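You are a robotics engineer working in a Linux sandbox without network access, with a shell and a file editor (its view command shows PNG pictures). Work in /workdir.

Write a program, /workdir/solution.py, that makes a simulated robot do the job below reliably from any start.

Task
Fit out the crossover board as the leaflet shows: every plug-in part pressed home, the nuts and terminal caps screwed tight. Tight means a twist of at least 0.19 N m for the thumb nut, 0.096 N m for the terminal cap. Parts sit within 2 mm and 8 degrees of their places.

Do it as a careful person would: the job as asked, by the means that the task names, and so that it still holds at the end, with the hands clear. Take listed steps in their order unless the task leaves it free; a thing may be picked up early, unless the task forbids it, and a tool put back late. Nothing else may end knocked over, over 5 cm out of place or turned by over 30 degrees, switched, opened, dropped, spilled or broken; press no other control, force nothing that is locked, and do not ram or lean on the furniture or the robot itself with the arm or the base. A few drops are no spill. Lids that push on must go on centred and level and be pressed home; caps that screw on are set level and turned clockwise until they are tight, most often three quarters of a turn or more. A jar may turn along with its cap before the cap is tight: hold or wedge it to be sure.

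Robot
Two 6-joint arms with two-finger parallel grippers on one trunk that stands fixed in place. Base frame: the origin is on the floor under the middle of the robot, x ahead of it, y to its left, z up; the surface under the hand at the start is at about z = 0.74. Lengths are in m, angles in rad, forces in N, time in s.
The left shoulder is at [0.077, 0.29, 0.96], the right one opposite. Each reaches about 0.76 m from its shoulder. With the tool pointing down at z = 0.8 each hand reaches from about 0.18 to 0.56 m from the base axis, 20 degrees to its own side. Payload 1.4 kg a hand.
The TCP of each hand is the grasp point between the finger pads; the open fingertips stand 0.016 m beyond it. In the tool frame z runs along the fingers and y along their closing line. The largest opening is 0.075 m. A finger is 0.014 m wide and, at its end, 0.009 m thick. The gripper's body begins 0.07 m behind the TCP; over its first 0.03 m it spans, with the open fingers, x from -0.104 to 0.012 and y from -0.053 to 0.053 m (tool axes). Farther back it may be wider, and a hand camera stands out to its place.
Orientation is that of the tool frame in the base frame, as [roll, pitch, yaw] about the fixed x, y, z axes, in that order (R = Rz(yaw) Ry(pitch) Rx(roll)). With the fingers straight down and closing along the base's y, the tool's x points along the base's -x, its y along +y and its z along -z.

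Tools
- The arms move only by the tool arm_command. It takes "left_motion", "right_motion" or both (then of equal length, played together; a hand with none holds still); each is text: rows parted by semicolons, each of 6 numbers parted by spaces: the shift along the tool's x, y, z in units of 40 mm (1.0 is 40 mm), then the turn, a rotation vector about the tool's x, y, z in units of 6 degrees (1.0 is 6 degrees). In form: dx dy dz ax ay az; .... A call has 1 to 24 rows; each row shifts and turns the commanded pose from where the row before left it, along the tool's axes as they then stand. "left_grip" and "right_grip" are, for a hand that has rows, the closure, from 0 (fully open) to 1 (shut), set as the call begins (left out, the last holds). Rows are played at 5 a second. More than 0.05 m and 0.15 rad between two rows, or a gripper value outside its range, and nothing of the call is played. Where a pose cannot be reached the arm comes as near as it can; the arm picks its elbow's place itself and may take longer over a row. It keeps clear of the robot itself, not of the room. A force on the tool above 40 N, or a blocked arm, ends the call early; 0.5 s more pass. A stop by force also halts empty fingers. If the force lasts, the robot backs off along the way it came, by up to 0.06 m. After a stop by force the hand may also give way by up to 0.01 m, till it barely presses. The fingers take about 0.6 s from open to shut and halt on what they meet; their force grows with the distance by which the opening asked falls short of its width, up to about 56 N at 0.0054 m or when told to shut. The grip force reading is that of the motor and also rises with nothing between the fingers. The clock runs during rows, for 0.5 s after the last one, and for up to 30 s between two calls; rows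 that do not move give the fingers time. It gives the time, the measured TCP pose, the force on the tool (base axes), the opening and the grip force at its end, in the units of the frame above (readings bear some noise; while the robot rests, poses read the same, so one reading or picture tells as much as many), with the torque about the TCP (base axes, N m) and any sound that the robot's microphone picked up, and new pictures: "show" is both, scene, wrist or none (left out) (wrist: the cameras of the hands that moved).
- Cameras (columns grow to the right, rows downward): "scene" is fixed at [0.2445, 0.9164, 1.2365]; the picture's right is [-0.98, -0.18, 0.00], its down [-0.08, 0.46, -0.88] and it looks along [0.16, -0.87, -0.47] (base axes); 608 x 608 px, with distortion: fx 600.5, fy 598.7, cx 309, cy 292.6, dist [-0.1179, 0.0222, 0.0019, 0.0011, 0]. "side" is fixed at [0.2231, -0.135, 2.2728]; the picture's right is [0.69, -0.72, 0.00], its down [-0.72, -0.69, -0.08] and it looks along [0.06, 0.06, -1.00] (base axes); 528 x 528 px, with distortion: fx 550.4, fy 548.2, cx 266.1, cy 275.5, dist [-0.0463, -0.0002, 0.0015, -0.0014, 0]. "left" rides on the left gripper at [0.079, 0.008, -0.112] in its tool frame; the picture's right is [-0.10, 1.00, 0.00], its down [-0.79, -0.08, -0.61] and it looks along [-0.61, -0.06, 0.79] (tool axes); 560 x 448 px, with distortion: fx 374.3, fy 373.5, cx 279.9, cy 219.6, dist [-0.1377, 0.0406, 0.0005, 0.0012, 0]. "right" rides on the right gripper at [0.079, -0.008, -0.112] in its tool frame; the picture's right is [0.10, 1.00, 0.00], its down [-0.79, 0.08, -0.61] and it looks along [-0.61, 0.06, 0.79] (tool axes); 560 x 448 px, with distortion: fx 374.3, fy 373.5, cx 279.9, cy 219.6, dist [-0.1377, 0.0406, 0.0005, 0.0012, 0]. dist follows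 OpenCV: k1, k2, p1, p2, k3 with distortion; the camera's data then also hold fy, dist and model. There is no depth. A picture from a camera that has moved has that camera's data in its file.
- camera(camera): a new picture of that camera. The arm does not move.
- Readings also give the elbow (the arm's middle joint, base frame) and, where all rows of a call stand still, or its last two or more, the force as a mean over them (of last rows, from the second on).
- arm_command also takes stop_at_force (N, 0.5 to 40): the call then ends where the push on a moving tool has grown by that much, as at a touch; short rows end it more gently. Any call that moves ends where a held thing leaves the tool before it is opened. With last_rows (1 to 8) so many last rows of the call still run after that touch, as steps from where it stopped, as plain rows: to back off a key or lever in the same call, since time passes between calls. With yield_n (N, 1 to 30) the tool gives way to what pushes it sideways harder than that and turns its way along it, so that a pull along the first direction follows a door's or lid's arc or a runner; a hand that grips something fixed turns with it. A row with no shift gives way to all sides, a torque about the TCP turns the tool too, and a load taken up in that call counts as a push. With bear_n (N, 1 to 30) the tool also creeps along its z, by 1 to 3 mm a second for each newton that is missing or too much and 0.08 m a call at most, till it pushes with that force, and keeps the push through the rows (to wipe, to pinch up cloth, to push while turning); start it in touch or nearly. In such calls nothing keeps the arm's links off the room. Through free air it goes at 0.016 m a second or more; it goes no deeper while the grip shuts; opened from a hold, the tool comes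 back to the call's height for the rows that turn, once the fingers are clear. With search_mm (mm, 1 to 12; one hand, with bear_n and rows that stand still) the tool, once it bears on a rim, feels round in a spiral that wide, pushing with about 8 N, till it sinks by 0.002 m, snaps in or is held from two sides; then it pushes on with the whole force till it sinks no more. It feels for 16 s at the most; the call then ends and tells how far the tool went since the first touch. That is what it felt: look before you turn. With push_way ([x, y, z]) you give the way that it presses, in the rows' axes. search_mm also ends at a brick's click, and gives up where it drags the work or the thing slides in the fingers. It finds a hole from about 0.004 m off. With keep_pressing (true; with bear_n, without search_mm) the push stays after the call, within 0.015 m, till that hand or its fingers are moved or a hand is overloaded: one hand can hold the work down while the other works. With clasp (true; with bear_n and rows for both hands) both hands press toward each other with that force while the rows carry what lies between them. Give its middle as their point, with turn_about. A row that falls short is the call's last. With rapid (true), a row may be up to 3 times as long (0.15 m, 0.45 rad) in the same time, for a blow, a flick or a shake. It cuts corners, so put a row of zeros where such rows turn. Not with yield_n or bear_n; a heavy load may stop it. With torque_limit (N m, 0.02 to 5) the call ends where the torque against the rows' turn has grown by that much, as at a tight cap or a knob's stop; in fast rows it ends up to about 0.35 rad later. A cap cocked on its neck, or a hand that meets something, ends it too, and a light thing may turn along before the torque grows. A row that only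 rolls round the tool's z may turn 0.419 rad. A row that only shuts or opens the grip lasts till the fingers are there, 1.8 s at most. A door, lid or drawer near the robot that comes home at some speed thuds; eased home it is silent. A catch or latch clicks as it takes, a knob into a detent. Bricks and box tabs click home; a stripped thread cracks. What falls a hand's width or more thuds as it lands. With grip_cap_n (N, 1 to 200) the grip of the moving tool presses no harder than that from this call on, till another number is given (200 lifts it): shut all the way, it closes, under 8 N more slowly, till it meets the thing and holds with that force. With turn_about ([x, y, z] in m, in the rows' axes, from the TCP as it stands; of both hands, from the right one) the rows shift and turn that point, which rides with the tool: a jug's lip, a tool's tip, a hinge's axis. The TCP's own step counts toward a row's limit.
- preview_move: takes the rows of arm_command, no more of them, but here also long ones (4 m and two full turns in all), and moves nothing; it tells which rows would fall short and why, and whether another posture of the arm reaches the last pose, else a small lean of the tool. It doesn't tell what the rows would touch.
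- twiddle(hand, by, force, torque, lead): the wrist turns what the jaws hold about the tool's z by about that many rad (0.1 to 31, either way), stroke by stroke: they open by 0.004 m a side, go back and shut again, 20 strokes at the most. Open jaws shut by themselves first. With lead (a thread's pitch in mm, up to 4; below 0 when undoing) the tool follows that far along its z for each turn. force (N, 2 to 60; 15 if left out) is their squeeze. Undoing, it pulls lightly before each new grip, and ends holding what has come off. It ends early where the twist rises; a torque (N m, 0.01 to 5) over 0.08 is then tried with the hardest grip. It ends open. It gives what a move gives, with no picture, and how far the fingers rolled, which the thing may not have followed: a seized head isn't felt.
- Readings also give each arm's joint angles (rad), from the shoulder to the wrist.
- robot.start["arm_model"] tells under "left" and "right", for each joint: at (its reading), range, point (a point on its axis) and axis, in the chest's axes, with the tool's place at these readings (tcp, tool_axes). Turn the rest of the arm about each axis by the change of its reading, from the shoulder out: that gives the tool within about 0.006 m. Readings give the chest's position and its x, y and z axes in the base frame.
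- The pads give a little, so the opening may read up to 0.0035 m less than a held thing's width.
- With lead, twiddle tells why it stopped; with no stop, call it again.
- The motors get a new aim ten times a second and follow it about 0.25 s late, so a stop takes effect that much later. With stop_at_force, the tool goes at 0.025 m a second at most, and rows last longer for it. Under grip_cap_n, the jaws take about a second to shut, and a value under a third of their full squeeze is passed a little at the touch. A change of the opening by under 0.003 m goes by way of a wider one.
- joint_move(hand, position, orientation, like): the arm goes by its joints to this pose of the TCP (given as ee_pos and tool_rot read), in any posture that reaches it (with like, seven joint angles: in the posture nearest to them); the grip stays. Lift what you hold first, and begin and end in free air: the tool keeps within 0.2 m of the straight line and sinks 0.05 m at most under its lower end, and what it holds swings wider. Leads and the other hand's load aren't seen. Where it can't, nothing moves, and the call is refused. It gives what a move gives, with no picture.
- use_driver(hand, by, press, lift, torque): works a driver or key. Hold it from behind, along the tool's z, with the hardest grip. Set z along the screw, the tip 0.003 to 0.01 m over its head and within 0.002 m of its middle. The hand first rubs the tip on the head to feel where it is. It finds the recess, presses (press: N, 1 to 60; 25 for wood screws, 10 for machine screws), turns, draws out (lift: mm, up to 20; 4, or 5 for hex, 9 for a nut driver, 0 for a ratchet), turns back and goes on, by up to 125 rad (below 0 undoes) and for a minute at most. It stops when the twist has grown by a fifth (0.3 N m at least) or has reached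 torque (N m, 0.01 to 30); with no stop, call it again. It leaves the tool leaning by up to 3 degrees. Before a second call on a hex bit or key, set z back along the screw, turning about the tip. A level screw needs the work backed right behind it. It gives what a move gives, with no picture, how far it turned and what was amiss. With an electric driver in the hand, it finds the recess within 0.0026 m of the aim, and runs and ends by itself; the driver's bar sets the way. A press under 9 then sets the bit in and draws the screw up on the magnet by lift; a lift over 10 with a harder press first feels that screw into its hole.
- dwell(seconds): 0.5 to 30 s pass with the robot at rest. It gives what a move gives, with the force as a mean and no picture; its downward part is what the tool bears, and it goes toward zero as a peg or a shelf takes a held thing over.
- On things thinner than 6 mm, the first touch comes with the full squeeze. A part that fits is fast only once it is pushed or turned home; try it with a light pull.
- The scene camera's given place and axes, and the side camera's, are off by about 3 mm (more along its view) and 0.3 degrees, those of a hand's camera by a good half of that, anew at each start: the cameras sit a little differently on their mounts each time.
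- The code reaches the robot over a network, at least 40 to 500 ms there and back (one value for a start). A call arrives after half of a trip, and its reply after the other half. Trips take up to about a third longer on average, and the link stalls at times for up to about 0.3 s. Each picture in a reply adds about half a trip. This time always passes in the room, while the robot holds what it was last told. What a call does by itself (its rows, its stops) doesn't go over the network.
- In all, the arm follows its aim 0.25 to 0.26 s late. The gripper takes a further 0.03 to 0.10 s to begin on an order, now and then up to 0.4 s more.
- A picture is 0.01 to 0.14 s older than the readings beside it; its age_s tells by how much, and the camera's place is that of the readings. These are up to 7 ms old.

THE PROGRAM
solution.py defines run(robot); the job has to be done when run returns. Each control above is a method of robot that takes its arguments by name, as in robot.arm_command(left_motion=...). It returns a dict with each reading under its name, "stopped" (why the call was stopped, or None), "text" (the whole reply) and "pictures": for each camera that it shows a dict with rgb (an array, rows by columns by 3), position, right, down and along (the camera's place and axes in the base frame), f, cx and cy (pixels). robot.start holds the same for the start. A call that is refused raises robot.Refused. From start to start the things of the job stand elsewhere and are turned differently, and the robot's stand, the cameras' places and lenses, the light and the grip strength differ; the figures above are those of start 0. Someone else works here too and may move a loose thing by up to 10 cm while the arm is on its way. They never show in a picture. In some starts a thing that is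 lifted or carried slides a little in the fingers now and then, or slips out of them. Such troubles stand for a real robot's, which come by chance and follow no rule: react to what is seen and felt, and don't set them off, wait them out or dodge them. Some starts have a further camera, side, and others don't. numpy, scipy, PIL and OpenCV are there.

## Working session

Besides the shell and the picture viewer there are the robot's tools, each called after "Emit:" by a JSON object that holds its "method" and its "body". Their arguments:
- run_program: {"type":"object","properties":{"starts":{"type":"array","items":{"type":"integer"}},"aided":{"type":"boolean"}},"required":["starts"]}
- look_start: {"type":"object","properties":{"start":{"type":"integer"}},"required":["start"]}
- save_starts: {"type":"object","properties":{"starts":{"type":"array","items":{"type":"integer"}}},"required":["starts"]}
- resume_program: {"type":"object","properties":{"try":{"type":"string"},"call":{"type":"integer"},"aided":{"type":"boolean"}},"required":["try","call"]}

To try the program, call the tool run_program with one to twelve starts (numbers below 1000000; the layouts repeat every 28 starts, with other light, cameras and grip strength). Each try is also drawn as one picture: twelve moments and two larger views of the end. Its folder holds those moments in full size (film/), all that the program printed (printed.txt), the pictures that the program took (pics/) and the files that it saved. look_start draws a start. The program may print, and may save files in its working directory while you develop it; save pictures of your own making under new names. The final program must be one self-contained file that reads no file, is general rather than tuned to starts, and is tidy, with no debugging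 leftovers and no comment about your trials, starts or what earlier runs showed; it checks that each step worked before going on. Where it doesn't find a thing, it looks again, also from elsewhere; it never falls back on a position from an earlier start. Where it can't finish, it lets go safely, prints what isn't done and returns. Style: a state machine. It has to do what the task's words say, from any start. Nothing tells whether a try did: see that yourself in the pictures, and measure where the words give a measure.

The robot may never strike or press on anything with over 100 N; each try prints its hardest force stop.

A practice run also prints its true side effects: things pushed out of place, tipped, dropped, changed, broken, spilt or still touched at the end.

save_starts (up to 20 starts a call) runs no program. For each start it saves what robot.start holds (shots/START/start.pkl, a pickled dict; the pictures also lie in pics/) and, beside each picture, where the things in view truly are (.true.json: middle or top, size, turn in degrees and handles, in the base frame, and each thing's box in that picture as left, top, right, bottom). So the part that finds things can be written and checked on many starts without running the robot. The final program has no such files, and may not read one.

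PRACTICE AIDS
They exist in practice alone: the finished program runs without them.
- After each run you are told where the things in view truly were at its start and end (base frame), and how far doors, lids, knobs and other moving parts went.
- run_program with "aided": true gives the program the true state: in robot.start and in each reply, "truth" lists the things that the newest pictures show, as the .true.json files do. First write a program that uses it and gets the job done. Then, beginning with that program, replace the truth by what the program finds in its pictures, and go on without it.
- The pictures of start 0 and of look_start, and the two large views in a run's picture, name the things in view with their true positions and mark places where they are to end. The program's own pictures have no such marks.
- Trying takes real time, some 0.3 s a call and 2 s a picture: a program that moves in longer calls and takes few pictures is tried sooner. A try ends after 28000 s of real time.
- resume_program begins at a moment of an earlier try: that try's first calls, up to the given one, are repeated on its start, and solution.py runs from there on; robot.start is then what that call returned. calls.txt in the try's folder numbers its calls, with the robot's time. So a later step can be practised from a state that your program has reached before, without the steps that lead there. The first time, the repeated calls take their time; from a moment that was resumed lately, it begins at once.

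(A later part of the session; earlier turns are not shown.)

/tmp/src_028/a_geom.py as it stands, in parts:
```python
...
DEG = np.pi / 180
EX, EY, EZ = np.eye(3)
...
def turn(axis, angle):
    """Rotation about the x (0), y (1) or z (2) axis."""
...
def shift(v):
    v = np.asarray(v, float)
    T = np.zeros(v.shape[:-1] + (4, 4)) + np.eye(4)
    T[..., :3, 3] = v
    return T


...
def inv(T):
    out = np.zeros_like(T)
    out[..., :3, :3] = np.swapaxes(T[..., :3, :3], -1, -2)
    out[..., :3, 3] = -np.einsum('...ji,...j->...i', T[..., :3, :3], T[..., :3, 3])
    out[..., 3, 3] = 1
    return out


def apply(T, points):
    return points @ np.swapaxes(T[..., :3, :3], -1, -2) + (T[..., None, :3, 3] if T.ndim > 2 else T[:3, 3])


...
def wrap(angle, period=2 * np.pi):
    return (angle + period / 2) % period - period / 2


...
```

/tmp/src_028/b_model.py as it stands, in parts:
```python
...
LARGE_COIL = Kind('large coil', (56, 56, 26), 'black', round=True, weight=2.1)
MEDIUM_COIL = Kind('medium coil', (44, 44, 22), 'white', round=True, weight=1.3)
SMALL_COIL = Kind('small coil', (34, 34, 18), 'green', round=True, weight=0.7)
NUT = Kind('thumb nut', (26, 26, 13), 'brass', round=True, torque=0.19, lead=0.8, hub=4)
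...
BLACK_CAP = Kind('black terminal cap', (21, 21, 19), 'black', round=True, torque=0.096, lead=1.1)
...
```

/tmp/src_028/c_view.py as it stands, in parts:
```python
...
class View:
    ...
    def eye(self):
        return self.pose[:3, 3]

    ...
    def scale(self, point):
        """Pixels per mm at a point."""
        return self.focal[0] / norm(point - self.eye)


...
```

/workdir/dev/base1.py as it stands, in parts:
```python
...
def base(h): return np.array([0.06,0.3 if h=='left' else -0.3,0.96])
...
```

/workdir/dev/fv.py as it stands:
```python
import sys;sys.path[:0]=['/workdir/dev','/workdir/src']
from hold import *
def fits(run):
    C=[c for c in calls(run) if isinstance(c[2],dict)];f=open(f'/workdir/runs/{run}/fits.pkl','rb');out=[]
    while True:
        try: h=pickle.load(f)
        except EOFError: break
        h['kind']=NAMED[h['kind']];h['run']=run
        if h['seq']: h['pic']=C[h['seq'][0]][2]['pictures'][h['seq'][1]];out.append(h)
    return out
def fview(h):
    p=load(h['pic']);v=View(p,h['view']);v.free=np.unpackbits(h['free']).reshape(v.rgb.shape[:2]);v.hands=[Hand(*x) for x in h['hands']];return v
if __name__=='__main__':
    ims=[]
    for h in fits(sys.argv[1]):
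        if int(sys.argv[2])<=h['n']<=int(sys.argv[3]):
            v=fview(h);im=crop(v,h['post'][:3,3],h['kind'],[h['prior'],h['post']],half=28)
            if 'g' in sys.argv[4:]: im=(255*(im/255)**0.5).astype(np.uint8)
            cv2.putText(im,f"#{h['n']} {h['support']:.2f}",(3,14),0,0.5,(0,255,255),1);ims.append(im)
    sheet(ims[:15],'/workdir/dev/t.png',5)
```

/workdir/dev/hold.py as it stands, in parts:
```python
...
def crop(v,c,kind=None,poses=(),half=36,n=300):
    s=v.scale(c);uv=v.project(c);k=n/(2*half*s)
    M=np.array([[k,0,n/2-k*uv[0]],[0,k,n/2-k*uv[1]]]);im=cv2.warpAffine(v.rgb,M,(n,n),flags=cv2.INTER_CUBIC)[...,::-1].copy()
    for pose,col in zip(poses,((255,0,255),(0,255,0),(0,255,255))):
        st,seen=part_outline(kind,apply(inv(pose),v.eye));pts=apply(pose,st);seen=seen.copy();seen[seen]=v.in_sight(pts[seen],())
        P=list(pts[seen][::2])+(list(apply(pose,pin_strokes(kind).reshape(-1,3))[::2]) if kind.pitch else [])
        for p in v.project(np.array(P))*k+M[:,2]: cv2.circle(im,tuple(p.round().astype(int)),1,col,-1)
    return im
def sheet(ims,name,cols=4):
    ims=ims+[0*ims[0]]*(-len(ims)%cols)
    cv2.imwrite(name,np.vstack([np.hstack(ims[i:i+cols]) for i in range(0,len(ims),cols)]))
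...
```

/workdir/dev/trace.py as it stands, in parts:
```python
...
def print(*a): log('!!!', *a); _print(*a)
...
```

View /workdir/dev/t.png

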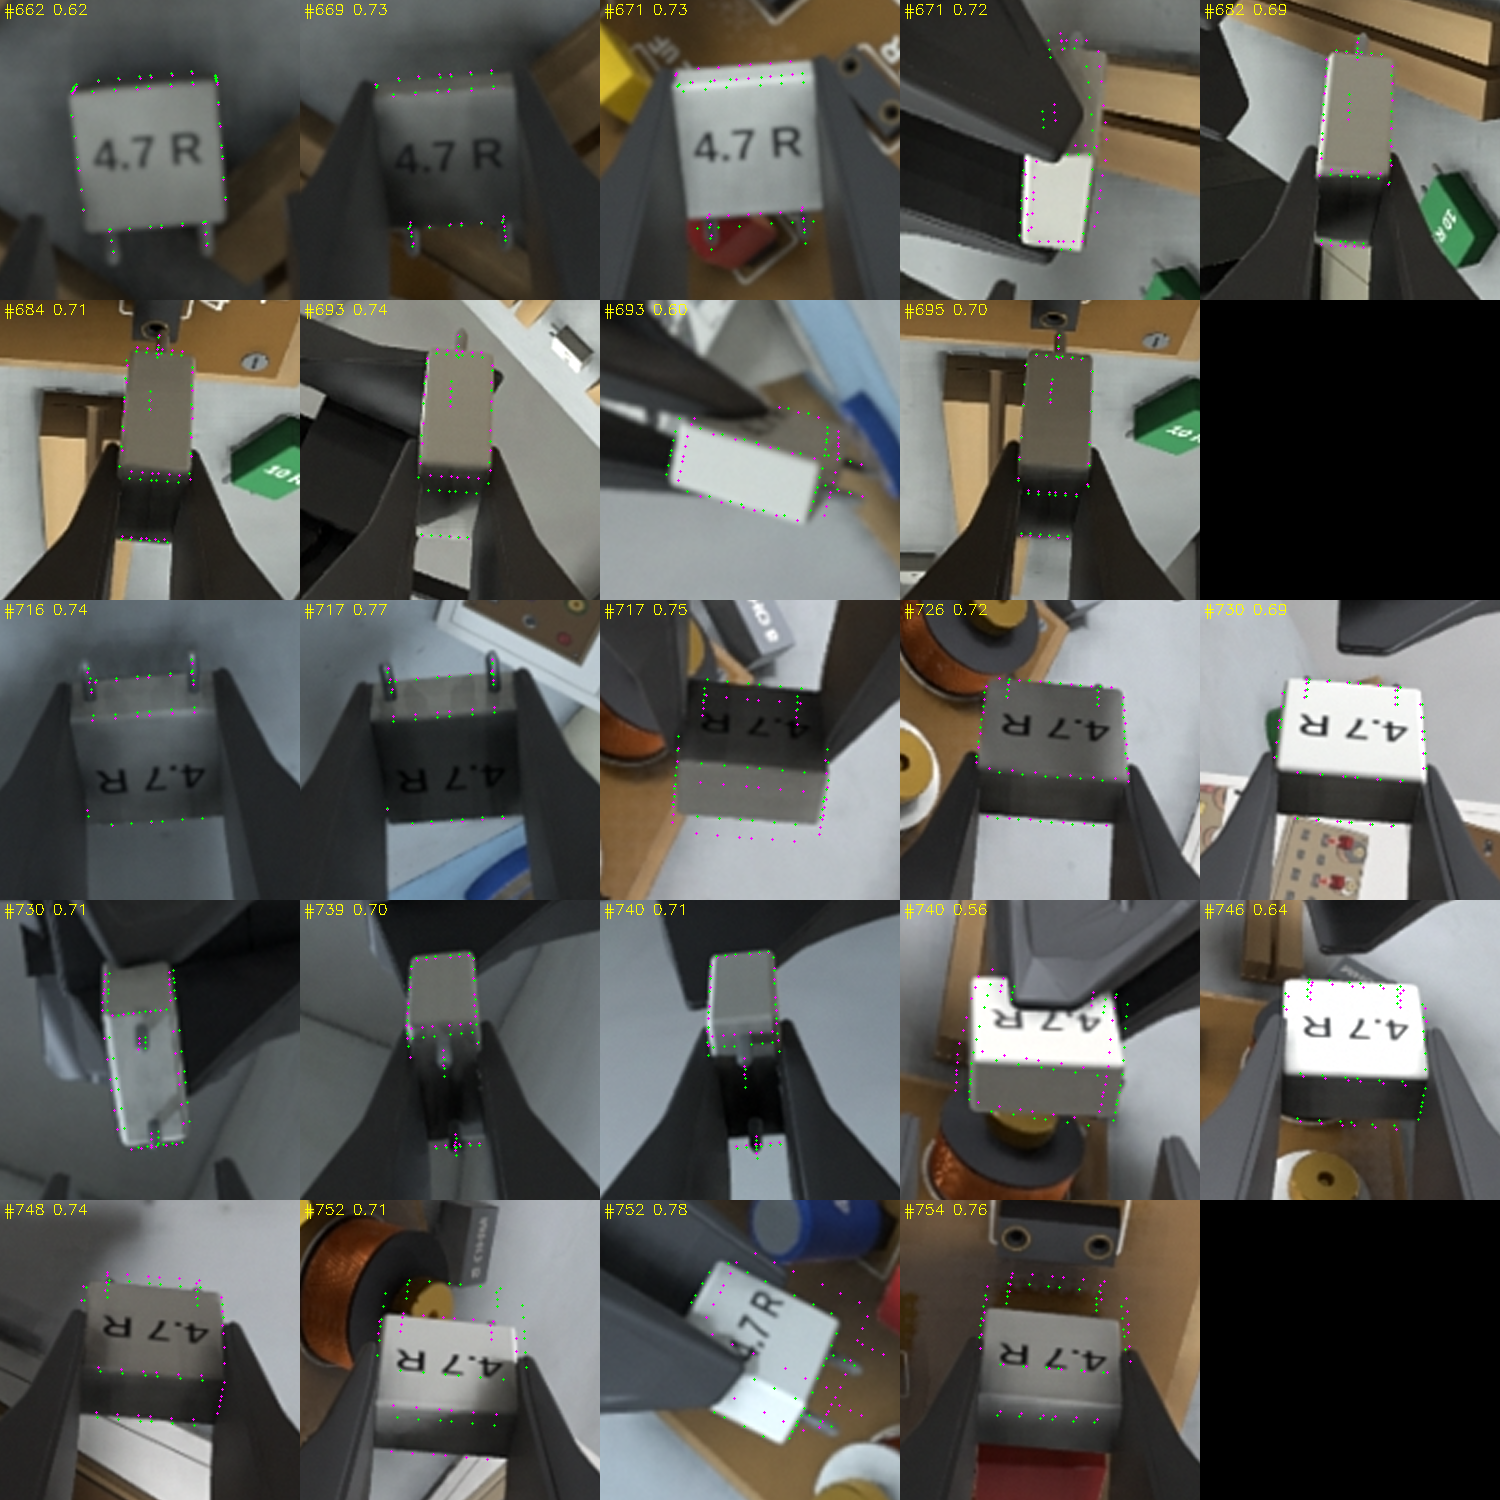

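```bash
cd /workdir; cat > dev/t96.py <<'E'
import sys;sys.path[:0]=['/workdir/dev','/workdir/src']
from fv import *
def true_pose(h):
    """True pose given the pad constraint: turn the prior about the tool's y."""
    t=h['truth'];P=h['post'];base=h['base'];T=h['tool']
    rel=inv(T)@P
    k=np.argmax(np.abs(rel[1,:3]))
    if not h['kind'].round:
        y=np.eye(3)[k]*np.sign(rel[1,k]);r=Rotation.from_rotvec(np.cross(rel[:3,:3]@y,EY)).as_matrix();rel=rel.copy();rel[:3,:3]=r@rel[:3,:3]
    A=np.arange(-40,40,0.25)*DEG
    Q=T@shift(rel[:3,3])@turn(1,A)@shift(-rel[:3,3])@rel
    tilt=np.arccos(np.clip(Q[:,2,2],-1,1))/DEG
    yaw=wrap(t['yaw']+np.arctan2(base[1,0],base[0,0])/DEG-np.arctan2(Q[:,1,1],Q[:,0,1])/DEG,180)*np.hypot(Q[:,1,1],Q[:,0,1])*(not h['kind'].round)
    e=(tilt-t['tilt'])**2+yaw**2+0.01*(A/DEG)**2
    i=np.argmin(e);Q=Q[i].copy();sig=(A[e<e[i]+2]/DEG);
    Q[:3,3]=apply(base,1000*np.array(t['centre']))+Q[:3,2]*4*bool(h['kind'].pitch)
    return Q,np.sqrt(e[i]),np.ptp(sig)
def rel(h,P,Q):
    """Q against P in the tool's axes: shift and turn."""
    R=h['tool'][:3,:3].T
    return np.r_[R@(Q-P)[:3,3],R@Rotation.from_matrix(Q[:3,:3]@P[:3,:3].T).as_rotvec()/DEG]
if __name__=='__main__':
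  for run in sys.argv[1:]:
    for h in fits(run):
        if h['own'] and h['truth'] and h['kind'].pitch and not h['kind'].round:
            Q,e,w=true_pose(h);a,b=rel(h,Q,h['prior']),rel(h,Q,h['post']);I=inv(h['tool'])@Q
            k=np.argmax(np.abs(I[1,:3]));j=(k+1)%3
            print(run[9:],h['n'],h['seq'][1][0],h['kind'].name[:4],'%.2f'%h['support'],'prior',a[[0,2,4]],'post',b[[0,2,4]],'true',I[[0,2],3],'%.0f'%(np.arctan2(I[0,j],I[2,j])/DEG),'e%.0f w%.0f'%(e,w))
E
python dev/t96.py 031_start11 031_start10 031_start6 > /tmp/o.txt; wc -l /tmp/o.txt; head -75 /tmp/o.txt
```

```text
172 /tmp/o.txt
11 476 l film 0.73 prior [1.6 1.  0.3] post [ 1.   1.5 -0.2] true [4.4 8.5] 90 e0 w2
11 478 l film 0.75 prior [-1.9  2.3  0.2] post [-1.6  2.1 -0.2] true [7.3 7.8] 90 e0 w3
11 486 r film 0.72 prior [-0.5  0.5 -0.4] post [-0.   1.   0.2] true [-0.6  9.6] -65 e0 w4
11 488 r film 0.74 prior [-0.8  1.9  0.5] post [-0.9  2.   0.5] true [0.3 8.6] -65 e0 w3
11 505 l film 0.70 prior [ 0.8 -0.2  0.2] post [ 0.6  0.9 -0.7] true [-6.8  8.6] 90 e0 w2
11 507 l film 0.63 prior [-1.1  0.7 -1. ] post [-1.3  0.6 -2.5] true [-5.1  8.9] 90 e1 w3
11 515 r film 0.80 prior [0.5 0.5 0.7] post [ 0.1  1.1 -0.7] true [ 3.  15.9] 114 e1 w2
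11 517 r film 0.70 prior [-0.4  0.3 -1.9] post [-0.7  0.5 -0.7] true [ 3.4 16.7] 115 e0 w6
11 541 l box  0.67 prior [-0.3  1.3  0.1] post [-0.8  1.3  3. ] true [ 2.7 11.7] 110 e1 w2
11 543 l box  0.80 prior [-0.7  2.   2.7] post [-1.1  2.6  0.7] true [ 2.6 11.1] 110 e1 w5
11 558 l box  0.74 prior [-1.6  2.4 -0.7] post [-2.   3.   0.5] true [ 3.1 11.2] 111 e0 w8
11 562 l box  0.72 prior [-1.6  2.7  0.5] post [-1.7  2.7  0.5] true [ 2.7 11.5] 111 e1 w6
11 569 r box  0.78 prior [-0.2  0.9  0.1] post [0.4 1.3 1.7] true [ 4.3 15.8] -65 e0 w2
11 571 r box  0.73 prior [-0.7  2.5 -2. ] post [-0.7  2.2  2.2] true [ 5.5 14.6] -61 e0 w6
11 632 l link 0.71 prior [0.3 2.7 0.5] post [0.4 3.3 0. ] true [ 5.1 10.6] 90 e0 w2
11 634 l link 0.79 prior [-1.8  2.5 -0.6] post [-1.4  1.9 -1.2] true [ 7.3 11.5] 91 e0 w3
11 642 r link 0.76 prior [ 0.2  0.8 -0.5] post [ 0.5  1.6 -2.2] true [ 3.1 19. ] -78 e1 w3
11 644 r link 0.80 prior [-0.2  1.6 -1.8] post [-0.3  1.8  0.2] true [ 3.8 19. ] -78 e0 w6
11 669 l ceme 0.73 prior [-0.   0.9  2.3] post [-0.4  1.1 -1.7] true [-8.1 11.5] 73 e1 w2
11 671 l ceme 0.73 prior [-0.3  0.1 -2.3] post [-2.2 -1.  -8. ] true [-8.2 12.5] 73 e1 w3
11 682 r ceme 0.69 prior [ 0.3  1.  -0.1] post [0.1 1.9 4. ] true [ 3.5 17.6] 115 e1 w3
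11 684 r ceme 0.71 prior [ 0.2  1.3 -3.6] post [-0.2  0.8 -1.7] true [ 3.4 18.2] 123 e0 w10
11 693 r ceme 0.74 prior [0.1 1.3 5.5] post [ 0.3 -0.2 11.7] true [ 3.1 17.7] 115 e1 w3
11 695 r ceme 0.70 prior [  1.1  -1.4 -11.5] post [ 1.7 -2.2 -9.5] true [ 2.4 18.9] 139 e1 w26
11 727 r ceme 0.74 prior [ 0.8 -2.2 14. ] post [ 1.3 -2.7 10.2] true [ 3.3 19. ] 115 e1 w2
11 729 r ceme 0.75 prior [ 1.1 -2.  10.3] post [ 1.8 -2.1  7. ] true [ 3.4 18.4] 115 e1 w22
11 763 r ceme 0.72 prior [ 3.5 -0.9  6.5] post [ 3.3 -2.1 10.7] true [ 1.8 17.1] 115 e1 w2
11 766 r ceme 0.80 prior [ 1.5 -3.  10.8] post [ 1.8 -3.1  8.5] true [ 3.6 18. ] 115 e1 w2
11 768 r ceme 0.77 prior [ 2.  -3.4  8.2] post [ 1.7 -2.9  6.2] true [ 3.4 18.3] 116 e1 w18
11 799 r ceme 0.76 prior [ 2.3 -4.5 -5.8] post [ 3.2 -3.6 -5. ] true [ 2.8 19.9] 128 e1 w14
11 817 l ceme 0.71 prior [-1.   1.  -0.3] post [-1.4  0.9 -2.7] true [ 0.9 11.6] 100 e1 w2
11 818 l ceme 0.76 prior [-0.8  1.4 -3.4] post [-0.6  1.2  2.2] true [ 0.3 11.2] 100 e1 w4
11 827 r ceme 0.78 prior [-0.6  0.  -0.2] post [-0.2  0.9  1. ] true [ 0.5 15.1] -78 e1 w2
11 829 r ceme 0.68 prior [-0.2  1.8  0.2] post [-0.3  1.9  1. ] true [ 0.5 14.1] -77 e0 w2
11 849 l powe 0.77 prior [-0.3  1.9  0.2] post [-0.6  2.1  1.7] true [-7.3 11.9] -84 e0 w3
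11 850 l powe 0.77 prior [-0.1  2.6  1.6] post [-0.4  2.9  1.2] true [-7.8 11.4] -84 e1 w3
11 858 r powe 0.78 prior [0.1 0.4 0.7] post [-0.9  0.8  2.2] true [ 0.3 23.5] 179 e1 w3
11 860 r powe 0.72 prior [-0.5  1.6  2. ] post [-0.3  1.7 -0.7] true [-0.1 22.6] 179 e0 w6
11 880 l ceme 0.80 prior [ 0.1  0.6 -0.3] post [0.  0.5 1.7] true [-4.9 13.4] -79 e0 w2
11 881 l ceme 0.77 prior [0.7 0.3 2.7] post [0.4 0.6 1.2] true [-5.6 13.7] -80 e1 w3
11 890 r ceme 0.71 prior [0.4 0.6 0. ] post [-0.5  0.3  1.2] true [-0.2 23.3] 180 e0 w3
11 892 r ceme 0.74 prior [-0.6  0.8  1.8] post [-0.4  0.9 -0.7] true [-0.1 22.8] 179 e1 w6
11 915 l twee 0.80 prior [-1.3  3.  -0.4] post [-1.4  3.   2. ] true [ 2.1 12.9] -70 e0 w2
11 916 l twee 0.80 prior [-1.1  2.9  2. ] post [-1.4  3.4  0.7] true [ 1.7 13. ] -69 e0 w3
11 927 r twee 0.78 prior [-0.3 -2.8 -0.3] post [ 0.2 -0.8 -1.5] true [ 3.6 22.8] -78 e0 w3
11 929 r twee 0.75 prior [ 0.7 -0.4 -0.8] post [ 0.4 -0.   0.2] true [ 3.2 22.4] -79 e0 w4
11 944 r load 0.73 prior [ 0.8 -0.2 -0. ] post [0.3 0.3 0.7] true [-9.2 11.2] 101 e0 w2
11 947 r load 0.59 prior [-0.6  0.2  0.3] post [-0.9  0.7  1. ] true [-8.3 11.3] 102 e1 w3
11 958 l load 0.68 prior [1.  0.1 1.2] post [2.1 1.7 9. ] true [ 3.3 19.6] 114 e2 w3
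11 960 l load 0.72 prior [ 0.8 -1.  -7.3] post [ 2.3  0.7 -1.7] true [ 4.6 22.2] 131 e0 w16
11 991 l load 0.84 prior [ 1.2  1.  12.8] post [-0.6 -0.2  1.2] true [ 5.7 21.9] 116 e0 w2
11 993 l load 0.76 prior [ 0.3 -0.2  1. ] post [ 0.   0.6 -1.2] true [ 4.8 21.9] 116 e1 w3
11 995 l load 0.76 prior [-0.6  1.4 -1.6] post [-0.5  1.5  1.7] true [ 5.4 21.1] 117 e0 w6
10 589 l film 0.76 prior [ 2.   1.2 -0.6] post [2.1 2.1 0.7] true [-2.2 12.9] 90 e0 w3
10 593 l film 0.80 prior [-0.2  0.8  0.3] post [-0.6  1.1 -2.7] true [ 0.1 14.3] 91 e0 w4
10 601 r film 0.73 prior [-1.1 -1.   0.8] post [ 0.4 -0.2 -1.2] true [ 5.5 16.6] 124 e1 w2
10 603 r film 0.71 prior [ 0.3 -0.5 -1.9] post [0.8 0.4 0. ] true [ 5.5 16.9] 125 e1 w6
10 614 r film 0.75 prior [ 0.5 -0.9 -0.5] post [ 0.2 -0.7  1.5] true [ 5.9 18.2] 125 e1 w3
10 618 r film 0.75 prior [0.7 0.8 2.1] post [0.5 1.4 0.7] true [ 5.4 16.7] 125 e0 w6
10 626 r film 0.77 prior [ 0.4 -0.1 -0.4] post [0.2 0.1 1.2] true [ 5.5 18.2] 126 e0 w4
10 629 r film 0.73 prior [0.9 1.4 2. ] post [0.7 1.8 0.5] true [ 4.9 16.9] 125 e0 w6
10 637 r film 0.78 prior [0.6 0.7 2.5] post [0.4 1.1 0.7] true [ 5. 18.] 123 e0 w2
10 641 r film 0.79 prior [1.3 1.  1.1] post [0.9 1.3 0.5] true [ 4.1 18.1] 123 e0 w4
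10 662 l film 0.79 prior [ 0.1  0.3 -0.3] post [-0.5  1.5 -1. ] true [-11.3  18.1] -90 e0 w3
10 663 l film 0.78 prior [ 0.7  0.2 -5.4] post [ 1.   1.4 -0.5] true [-12.5  19.3] -86 e0 w2
10 670 r film 0.79 prior [-1.2  1.2 -0.4] post [-1.3  1.4 -1.2] true [ 1.  13.3] 168 e0 w2
10 673 r film 0.82 prior [0.2 2.4 0.7] post [0.5 2.3 1. ] true [-0.5 12.4] 166 e0 w4
10 689 l box  0.76 prior [ 0.7  2.1 -0.5] post [ 0.3  2.6 -0.7] true [-0.5 10.6] 90 e0 w3
10 691 l box  0.82 prior [-1.2  1.9 -0.7] post [-1.7  2.3 -3.2] true [ 1.  11.2] 90 e0 w4
10 693 l box  0.81 prior [-0.2  2.4 -3.7] post [ 0.2  1.3 -1.2] true [-0.5 11.1] 91 e1 w2
10 697 l box  0.76 prior [-1.4  1.3 -1.5] post [-1.2  1.7 -2.5] true [ 1.2 11.2] 91 e0 w2
10 706 r box  0.77 prior [ 0.7  1.4 -0.5] post [-0.1  1.2  0.2] true [ 3.2 14.8] 115 e1 w4
10 708 r box  0.73 prior [-0.8  1.5 -1.6] post [-0.4  2.  -0.5] true [ 3.9 14.6] 117 e0 w6
10 771 l link 0.78 prior [-0.2  2.6 -0.4] post [-1.4  2.6 -1.7] true [3.8 9.4] 90 e1 w2
10 772 l link 0.82 prior [-2.1  1.8 -2. ] post [-1.9  1.5  4.5] true [ 4.5 10.3] 90 e0 w3
```

```bash
cd /workdir; cat > dev/t97.py <<'E'
import sys;sys.path[:0]=['/workdir/dev','/workdir/src']
from fv import *
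ims=[]
F=[h for h in fits('031_start10') if h['kind'] is BLACK_CAP and not h['own'] and h['n']>340]
for h in F[:9]:
    v=fview(h);im=crop(v,h['post'][:3,3],half=20);im=(255*(im/255)**0.5).astype(np.uint8);cv2.putText(im,f"#{h['n']} {v.scale(h['post'][:3,3]):.2f}",(3,14),0,0.5,(0,255,255),1);ims.append(im)
F=[h for h in fits('031_start11') if h['kind'] is NUT and 240<h['n']<290]
for h in F[:5]:
    v=fview(h);im=crop(v,h['post'][:3,3],half=20);im=(255*(im/255)**0.6).astype(np.uint8);cv2.putText(im,f"#{h['n']}",(3,14),0,0.5,(0,255,255),1);ims.append(im)
F=[h for h in fits('031_start1') if h['kind'] is NUT and not h['own'] and h['n']>146]
for h in F[:3]:
    v=fview(h);im=crop(v,h['post'][:3,3],NUT,[h['post']],half=20);im=(255*(im/255)**0.6).astype(np.uint8);cv2.putText(im,f"#{h['n']}",(3,14),0,0.5,(0,255,255),1);ims.append(im)
for k in (LARGE_COIL,MEDIUM_COIL,SMALL_COIL):
    h=[h for h in fits('031_start11') if h['kind'] is k][0]
    v=fview(h);im=crop(v,h['post'][:3,3],k,[h['post']],half=38);im=(255*(im/255)**0.6).astype(np.uint8);ims.append(im)
sheet(ims,'/workdir/dev/t.png',5)
E
python dev/t97.py
```

```text
(no output)
```

View /workdir/dev/t.png

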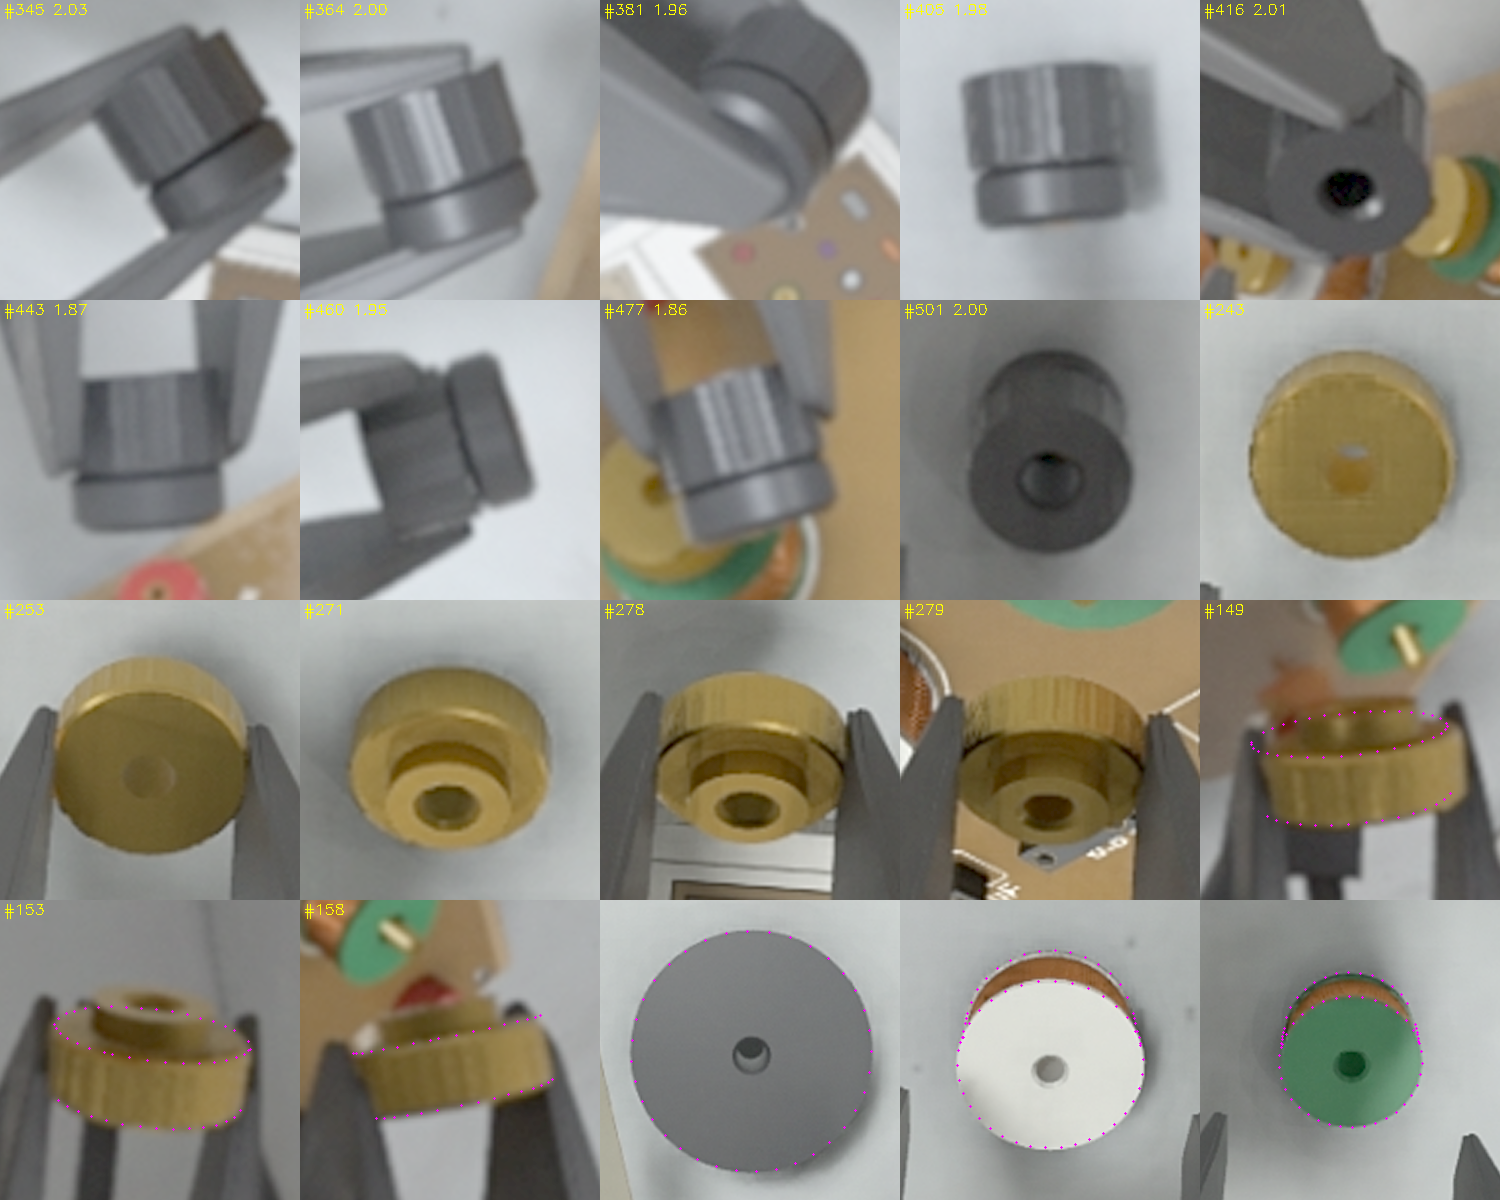

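```bash
cd /workdir; ls; wc -l src/*; ls dev; df -h /workdir | tail -1; ls runs | tail -20
```

```text
dev
fits.pkl
holds.pkl
pics
runs
shots
solution.py
src
start0
   135 src/a_geom.py
   139 src/b_model.py
   280 src/c_view.py
   104 src/d_calib.py
    87 src/e_hand.py
   256 src/f_fit.py
    86 src/f_paint.py
    76 src/g_space.py
   263 src/h_rig.py
     7 src/head.txt
   197 src/i_move.py
   355 src/j_grasp.py
   257 src/k_see.py
   209 src/l_work.py
   162 src/m_fit.py
   215 src/n_main.py
  2828 total
aid.py
ba1.py
base0.py
base1.py
build.py
cam.py
canset.py
cl.py
cs.py
data.py
ed.py
exp1.py
exp10.py
exp11.py
exp12.py
exp2.py
exp3.py
exp4.py
exp5.py
exp6.py
exp7.py
exp8.py
exp9.py
fake.py
fv.py
harness.py
hold.py
kcal.py
kcal2.py
kcal3.py
kin0.py
lag.py
masks.pkl
meas.py
meas2.py
mont.py
mos.py
only.py
plot.py
rec.py
replay.py
sdata.py
seq.py
sheet.py
sheet_a.png
sheet_b.png
sheet_c.png
sight.py
state.py
stats.py
t.png
t1.png
t1.py
t10.py
t11.py
t12.py
t13.py
t14.py
t15.py
t16.py
t17.py
t18.py
t19.py
t2.pkl
t2.png
t2.py
t20.py
t21.py
t22.py
t23.py
t24.py
t3.png
t3.py
t30.py
t31.py
t32.py
t33.py
t34.py
t35.py
t36.py
t37.py
t38.py
t39.py
t4.py
t40.py
t41.py
t42.py
t43.py
t44.py
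t45.py
t46.py
t5.py
t50.py
t51.py
t52.py
t53.py
t54.py
t55.py
t56.py
t57.py
t58.py
t59.py
t6.py
t60.py
t61.py
t62.py
t63.py
t64.py
t65.py
t66.py
t67.py
t68.py
t69.py
t7.py
t70.py
t71.py
t72.py
t73.py
t74.py
t75.py
t76.py
t77.py
t78.py
t79.py
t8.py
t80.py
t81.py
t82.py
t83.py
t9.py
t90.py
t91.py
t92.py
t93.py
t94.py
t95.py
t96.py
t97.py
t_track.py
trace.py
vdata.py
/dev/vda        252G  2.9G   79G   4% /
027_start14
027_start2
027_start23
027_start26
027_start3
027_start5
028_start23
028_start26
028_start3
028_start5
028_start6
028_start8
029_start6
030_start6
031_start1
031_start10
031_start11
031_start4
031_start6
031_start7
```

```bash
cd /workdir; cat src/head.txt; cat src/a_geom.py src/b_model.py
```

```text
"""Fits out the crossover board as its leaflet shows.

The hand cameras find the board by its print, and each further sight of it corrects the arms' own readings. The loose
parts are found by colour and outline. For each place in the leaflet's order, a part is measured from close by, taken
up, passed between the hands until one holds it pins down, and pressed home or screwed tight; each step is checked by
sight, sound or touch. The state machine is the class Job at the end. Lengths are in mm, angles in rad.
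"""
import numpy as np
import cv2
from scipy.spatial.transform import Rotation

DEG = np.pi / 180
EX, EY, EZ = np.eye(3)


# ---------------------------------------------------------------- geometry
# Lengths are in mm. Poses are 4 x 4 matrices and may be stacked.

def turn(axis, angle):
    """Rotation about the x (0), y (1) or z (2) axis."""
    angle = np.asarray(angle, float)
    i, j = (axis + 1) % 3, (axis + 2) % 3
    T = np.zeros(angle.shape + (4, 4))
    T[..., axis, axis] = T[..., 3, 3] = 1
    T[..., i, i] = T[..., j, j] = np.cos(angle)
    T[..., j, i] = np.sin(angle)
    T[..., i, j] = -T[..., j, i]
    return T


def shift(v):
    v = np.asarray(v, float)
    T = np.zeros(v.shape[:-1] + (4, 4)) + np.eye(4)
    T[..., :3, 3] = v
    return T


def twist(v):
    """Pose from a shift (first three) and a rotation vector (last three)."""
    v = np.asarray(v, float)
    T = shift(v[..., :3])
    T[..., :3, :3] = Rotation.from_rotvec(v[..., 3:].reshape(-1, 3)).as_matrix().reshape(v.shape[:-1] + (3, 3))
    return T


def untwist(T):
    turns = Rotation.from_matrix(T[..., :3, :3].reshape(-1, 3, 3)).as_rotvec()
    return np.concatenate([T[..., :3, 3], turns.reshape(T.shape[:-2] + (3,))], -1)


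def inv(T):
    out = np.zeros_like(T)
    out[..., :3, :3] = np.swapaxes(T[..., :3, :3], -1, -2)
    out[..., :3, 3] = -np.einsum('...ji,...j->...i', T[..., :3, :3], T[..., :3, 3])
    out[..., 3, 3] = 1
    return out


def apply(T, points):
    return points @ np.swapaxes(T[..., :3, :3], -1, -2) + (T[..., None, :3, 3] if T.ndim > 2 else T[:3, 3])


def frame(x, z, origin):
    """Pose with the given z axis, and its x axis as near to x as can be."""
    z = unit(z)
    y = unit(np.cross(z, x))
    T = shift(origin)
    T[:3, :3] = np.stack([np.cross(y, z), y, z], -1)
    return T


def unit(v):
    v = np.asarray(v, float)
    return v / (norm(v)[..., None] + 1e-12)


def norm(v):
    return np.sqrt(np.sum(np.square(v), -1))


def wrap(angle, period=2 * np.pi):
    return (angle + period / 2) % period - period / 2


def downward(point, yaw=0.0, tilt=0.0):
    """Tool pose that points down, tilted by tilt towards the heading yaw."""
    return shift(point) @ turn(2, yaw) @ turn(1, np.pi - np.asarray(tilt))


# -------------------------------------------------------------- kinematics
# Joint angles: base, shoulder, elbow, wrist pitch, wrist yaw, roll; alike for both arms.

SHOULDER, UPPER_ARM, FOREARM, FOREARM_BEND, WRIST = 20.0, 264.0, 252.2, 0.2402, 74.0
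HAND = np.array([44.0, 0.0, 166.3])
JOINT_LOW = np.array([-2.5, -1.53, 0.36, -1.53, -1.53, -2.05])
JOINT_HIGH = np.array([2.5, 2.05, 3.05, 1.53, 1.53, 2.05])


def arm_points(q):
    """Shoulder, elbow, wrist pitch joint and wrist centre, from the arm's base."""
    pitch = np.stack([q[..., 1], q[..., 1] + q[..., 2] - FOREARM_BEND, q[..., 1:4].sum(-1)], -1)
    links = np.array([UPPER_ARM, FOREARM, WRIST])
    zero = np.zeros(q.shape[:-1] + (1,))
    out = SHOULDER + np.concatenate([zero, np.cumsum(links * np.sin(pitch), -1)], -1)
    up = np.concatenate([zero, np.cumsum(links * np.cos(pitch), -1)], -1)
    return np.stack([out * np.cos(q[..., :1]), out * np.sin(q[..., :1]), up], -1)


def forward(q):
    T = turn(2, q[..., 0]) @ turn(1, q[..., 1:4].sum(-1)) @ turn(0, q[..., 4]) @ turn(2, q[..., 5])
    T[..., :3, 3] = arm_points(q)[..., 3, :] + T[..., :3, :3] @ HAND
    return T


def inverse(T):
    """Joint angles for a tool pose; beyond reach the elbow's angle falls below its range."""
    centre = T[..., :3, 3] - T[..., :3, :3] @ HAND
    heading = np.arctan2(centre[..., 1], centre[..., 0])
    M = turn(2, -heading) @ T
    pitch = np.arctan2(M[..., 0, 2], M[..., 2, 2]) % (2 * np.pi)
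    out = np.hypot(centre[..., 0], centre[..., 1]) - SHOULDER - WRIST * np.sin(pitch)
    up = centre[..., 2] - WRIST * np.cos(pitch)
    cosine = (out ** 2 + up ** 2 - UPPER_ARM ** 2 - FOREARM ** 2) / (2 * UPPER_ARM * FOREARM)
    bend = np.arccos(np.clip(cosine, -1, 1))
    shoulder = np.arctan2(out, up) - np.arctan2(FOREARM * np.sin(bend), UPPER_ARM + FOREARM * np.cos(bend))
    elbow = bend + FOREARM_BEND
    return np.stack([heading, shoulder, elbow - np.maximum(cosine - 1, 0), pitch - shoulder - elbow,
                     -np.arcsin(np.clip(M[..., 1, 2], -1, 1)), np.arctan2(M[..., 1, 0], M[..., 1, 1])], -1)


def joint_room(q):
    """Distance of the nearest joint from the end of its range."""
    return np.minimum(q - JOINT_LOW, JOINT_HIGH - q).min(-1)


def weight_torques(q):
    """Rough torques (N m) of the arm's own weight."""
    pitch = q[..., 1:4].sum(-1)
    wrist = (0.82 + 0.47 * np.cos(q[..., 4])) * np.sin(pitch)
    elbow = wrist + 4.6 * np.sin(q[..., 1] + q[..., 2] - FOREARM_BEND)
    shoulder = elbow + 7.8 * np.sin(q[..., 1])
    return np.stack([0 * wrist, shoulder, elbow, wrist, 0.47 * np.sin(q[..., 4]) * np.cos(pitch), 0 * wrist], -1)
from a_geom import *
from dataclasses import dataclass


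# ------------------------------------------------------------------ the kit
# Board frame: origin in the middle of the printed face, x towards the coils, y towards the rails.

TABLE = -16.0
TABLE_FRONT = -150.0
SOCKET_TOP = 9.0
PIN_LENGTH = 8.0


@dataclass(frozen=True)
class Kind:
    """A sort of part. Its frame lies in the middle of the body: z up when fitted, y along the pins' row."""
    name: str
    size: tuple
    colour: str
    pitch: float = 0.0
    round: bool = False
    torque: float = 0.0
    lead: float = 0.0
    hub: float = 0.0
    weight: float = 0.0

    @property
    def half(self):
        return np.array(self.size) / 2

    @property
    def bevel(self):
        return 0.9 if self.pitch or self.torque else 0.3

    @property
    def flank(self):
        """From which height to which the part has its full width."""
        return self.hub - self.half[2], self.half[2]


LARGE_COIL = Kind('large coil', (56, 56, 26), 'black', round=True, weight=2.1)
MEDIUM_COIL = Kind('medium coil', (44, 44, 22), 'white', round=True, weight=1.3)
SMALL_COIL = Kind('small coil', (34, 34, 18), 'green', round=True, weight=0.7)
NUT = Kind('thumb nut', (26, 26, 13), 'brass', round=True, torque=0.19, lead=0.8, hub=4)
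RED_CAP = Kind('red terminal cap', (21, 21, 19), 'red', round=True, torque=0.096, lead=1.1)
BLACK_CAP = Kind('black terminal cap', (21, 21, 19), 'black', round=True, torque=0.096, lead=1.1)
FILM = Kind('film capacitor', (16, 31, 25), 'red', 22.5)
BOX = Kind('box capacitor', (13, 26, 20), 'yellow', 15)
CAN = Kind('can capacitor', (22, 22, 32), 'blue', 10, round=True)
LINK = Kind('link plug', (12, 16, 22), 'purple', 8)
CEMENT = Kind('cement resistor', (12, 26, 26), 'white', 18)
POWER = Kind('power resistor', (12, 20, 30), 'green', 12.5)
FUSE = Kind('tweeter fuse', (10, 29, 20), 'orange', 20)
LOAD = Kind('load plug', (18, 36, 22), 'grey', 26)

# The can's bottom, its shoulders and its lid: radius, height, and the slopes of the normals on both sides of the edge.
CAN_RINGS = [(9.6, -16, -90, -45), (11, -14.6, -45, 0), (11, 14.6, 0, 45), (8.5, 16.1, 90, 90)]


@dataclass(frozen=True)
class Place:
    """Where a part belongs: on a seat at (x, y, z), with the top of its stud or socket at mouth."""
    kind: Kind
    x: float
    y: float
    z: float = SOCKET_TOP
    mouth: float = SOCKET_TOP

    @property
    def pose(self):
        return shift([self.x, self.y, self.z + self.kind.half[2]])

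    @property
    def lift(self):
        """How far above its seat the part rests when it misses its stud or socket."""
        return self.mouth - self.z + PIN_LENGTH * bool(self.kind.pitch)


LEAFLET_STEPS = [
    [Place(LARGE_COIL, 55, 105, 0, 36), Place(MEDIUM_COIL, 55, 20, 0, 32), Place(SMALL_COIL, 55, -55, 0, 28)],
    [Place(NUT, 55, 105, 26, 36), Place(NUT, 55, 20, 22, 32), Place(NUT, 55, -55, 18, 28),
     Place(RED_CAP, 62, -124, 12, 21), Place(BLACK_CAP, 4, -124, 12, 21)],
    [Place(FILM, -10, 115), Place(FILM, -10, 15)],
    [Place(BOX, -10, 65), Place(CAN, -10, -35), Place(LINK, -10, -78)],
    [Place(CEMENT, -62, 115), Place(POWER, -62, 65), Place(CEMENT, -62, 15)],
    [Place(FUSE, -62, -40), Place(LOAD, -62, -105)],
]
PLACES = [place for step in LEAFLET_STEPS for place in step]
KINDS = list(dict.fromkeys(place.kind for place in PLACES))
SOCKETS = [place for place in PLACES if place.kind.pitch]
RAIL_X, RAIL_Y, RAIL_WIDTH = (40.0, -50.0), (185.0, 435.0), 32.0


class Solid:
    """A box, or a cylinder about its z axis."""

    def __init__(self, pose, half, round=False):
        self.pose, self.half, self.round = pose, np.array(half, float), round
        self.centre, self.extent = pose[:3, 3], np.abs(pose[:3, :3]) @ self.half

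    def distance(self, points):
        p = np.abs((points - self.pose[:3, 3]) @ self.pose[:3, :3])
        if self.round:
            d = np.stack([np.hypot(p[..., 0], p[..., 1]) - self.half[0], p[..., 2] - self.half[2]], -1)
        else:
            d = p - self.half
        return norm(np.maximum(d, 0)) + np.minimum(d.max(-1), 0)

    def hides(self, eye, points, margin=0.0):
        """Whether the lines of sight from the eye to the points pass through the solid."""
        start = (eye - self.pose[:3, 3]) @ self.pose[:3, :3]
        way = (points - eye) @ self.pose[:3, :3] + 1e-9
        half = self.half + margin
        a, b = (-half - start) / way, (half - start) / way
        near, far = np.minimum(a, b).max(-1), np.maximum(a, b).min(-1)
        if self.round:
            square = np.sum(way[..., :2] ** 2, -1)
            middle = -(way[..., :2] @ start[:2]) / square
            spread = middle ** 2 - (start[:2] @ start[:2] - half[0] ** 2) / square
            root = np.sqrt(np.maximum(spread, 0))
            near, far = np.maximum(near, middle - root), np.minimum(far, middle + root)
        return (near < far) & (near < 1) & (far > 0)


def block(x, y, z, round=False):
    low, high = np.transpose([x, y, z]).astype(float)
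    return Solid(shift((low + high) / 2), (high - low) / 2, round)


def post(x, y, radius, top):
    return block((x - radius, x + radius), (y - radius, y + radius), (0, top), True)


BOARD = [block((-103, 103), (-158, 158), (TABLE, -4)), block((-95, 95), (-150, 150), (TABLE, 0))]
RAILS = [block((x - RAIL_WIDTH / 2, x + RAIL_WIDTH / 2), RAIL_Y, (TABLE, 0)) for x in RAIL_X]
FITTINGS = ([block((s.x - 5, s.x + 5), (s.y - s.kind.pitch / 2 - 4, s.y + s.kind.pitch / 2 + 4), (0, SOCKET_TOP))
             for s in SOCKETS]
            + [post(p.x, p.y, 2.5, p.mouth) for p in PLACES if p.kind.torque]
            + [post(p.x, p.y, 11, p.z) for p in PLACES if p.kind in (RED_CAP, BLACK_CAP)])
```

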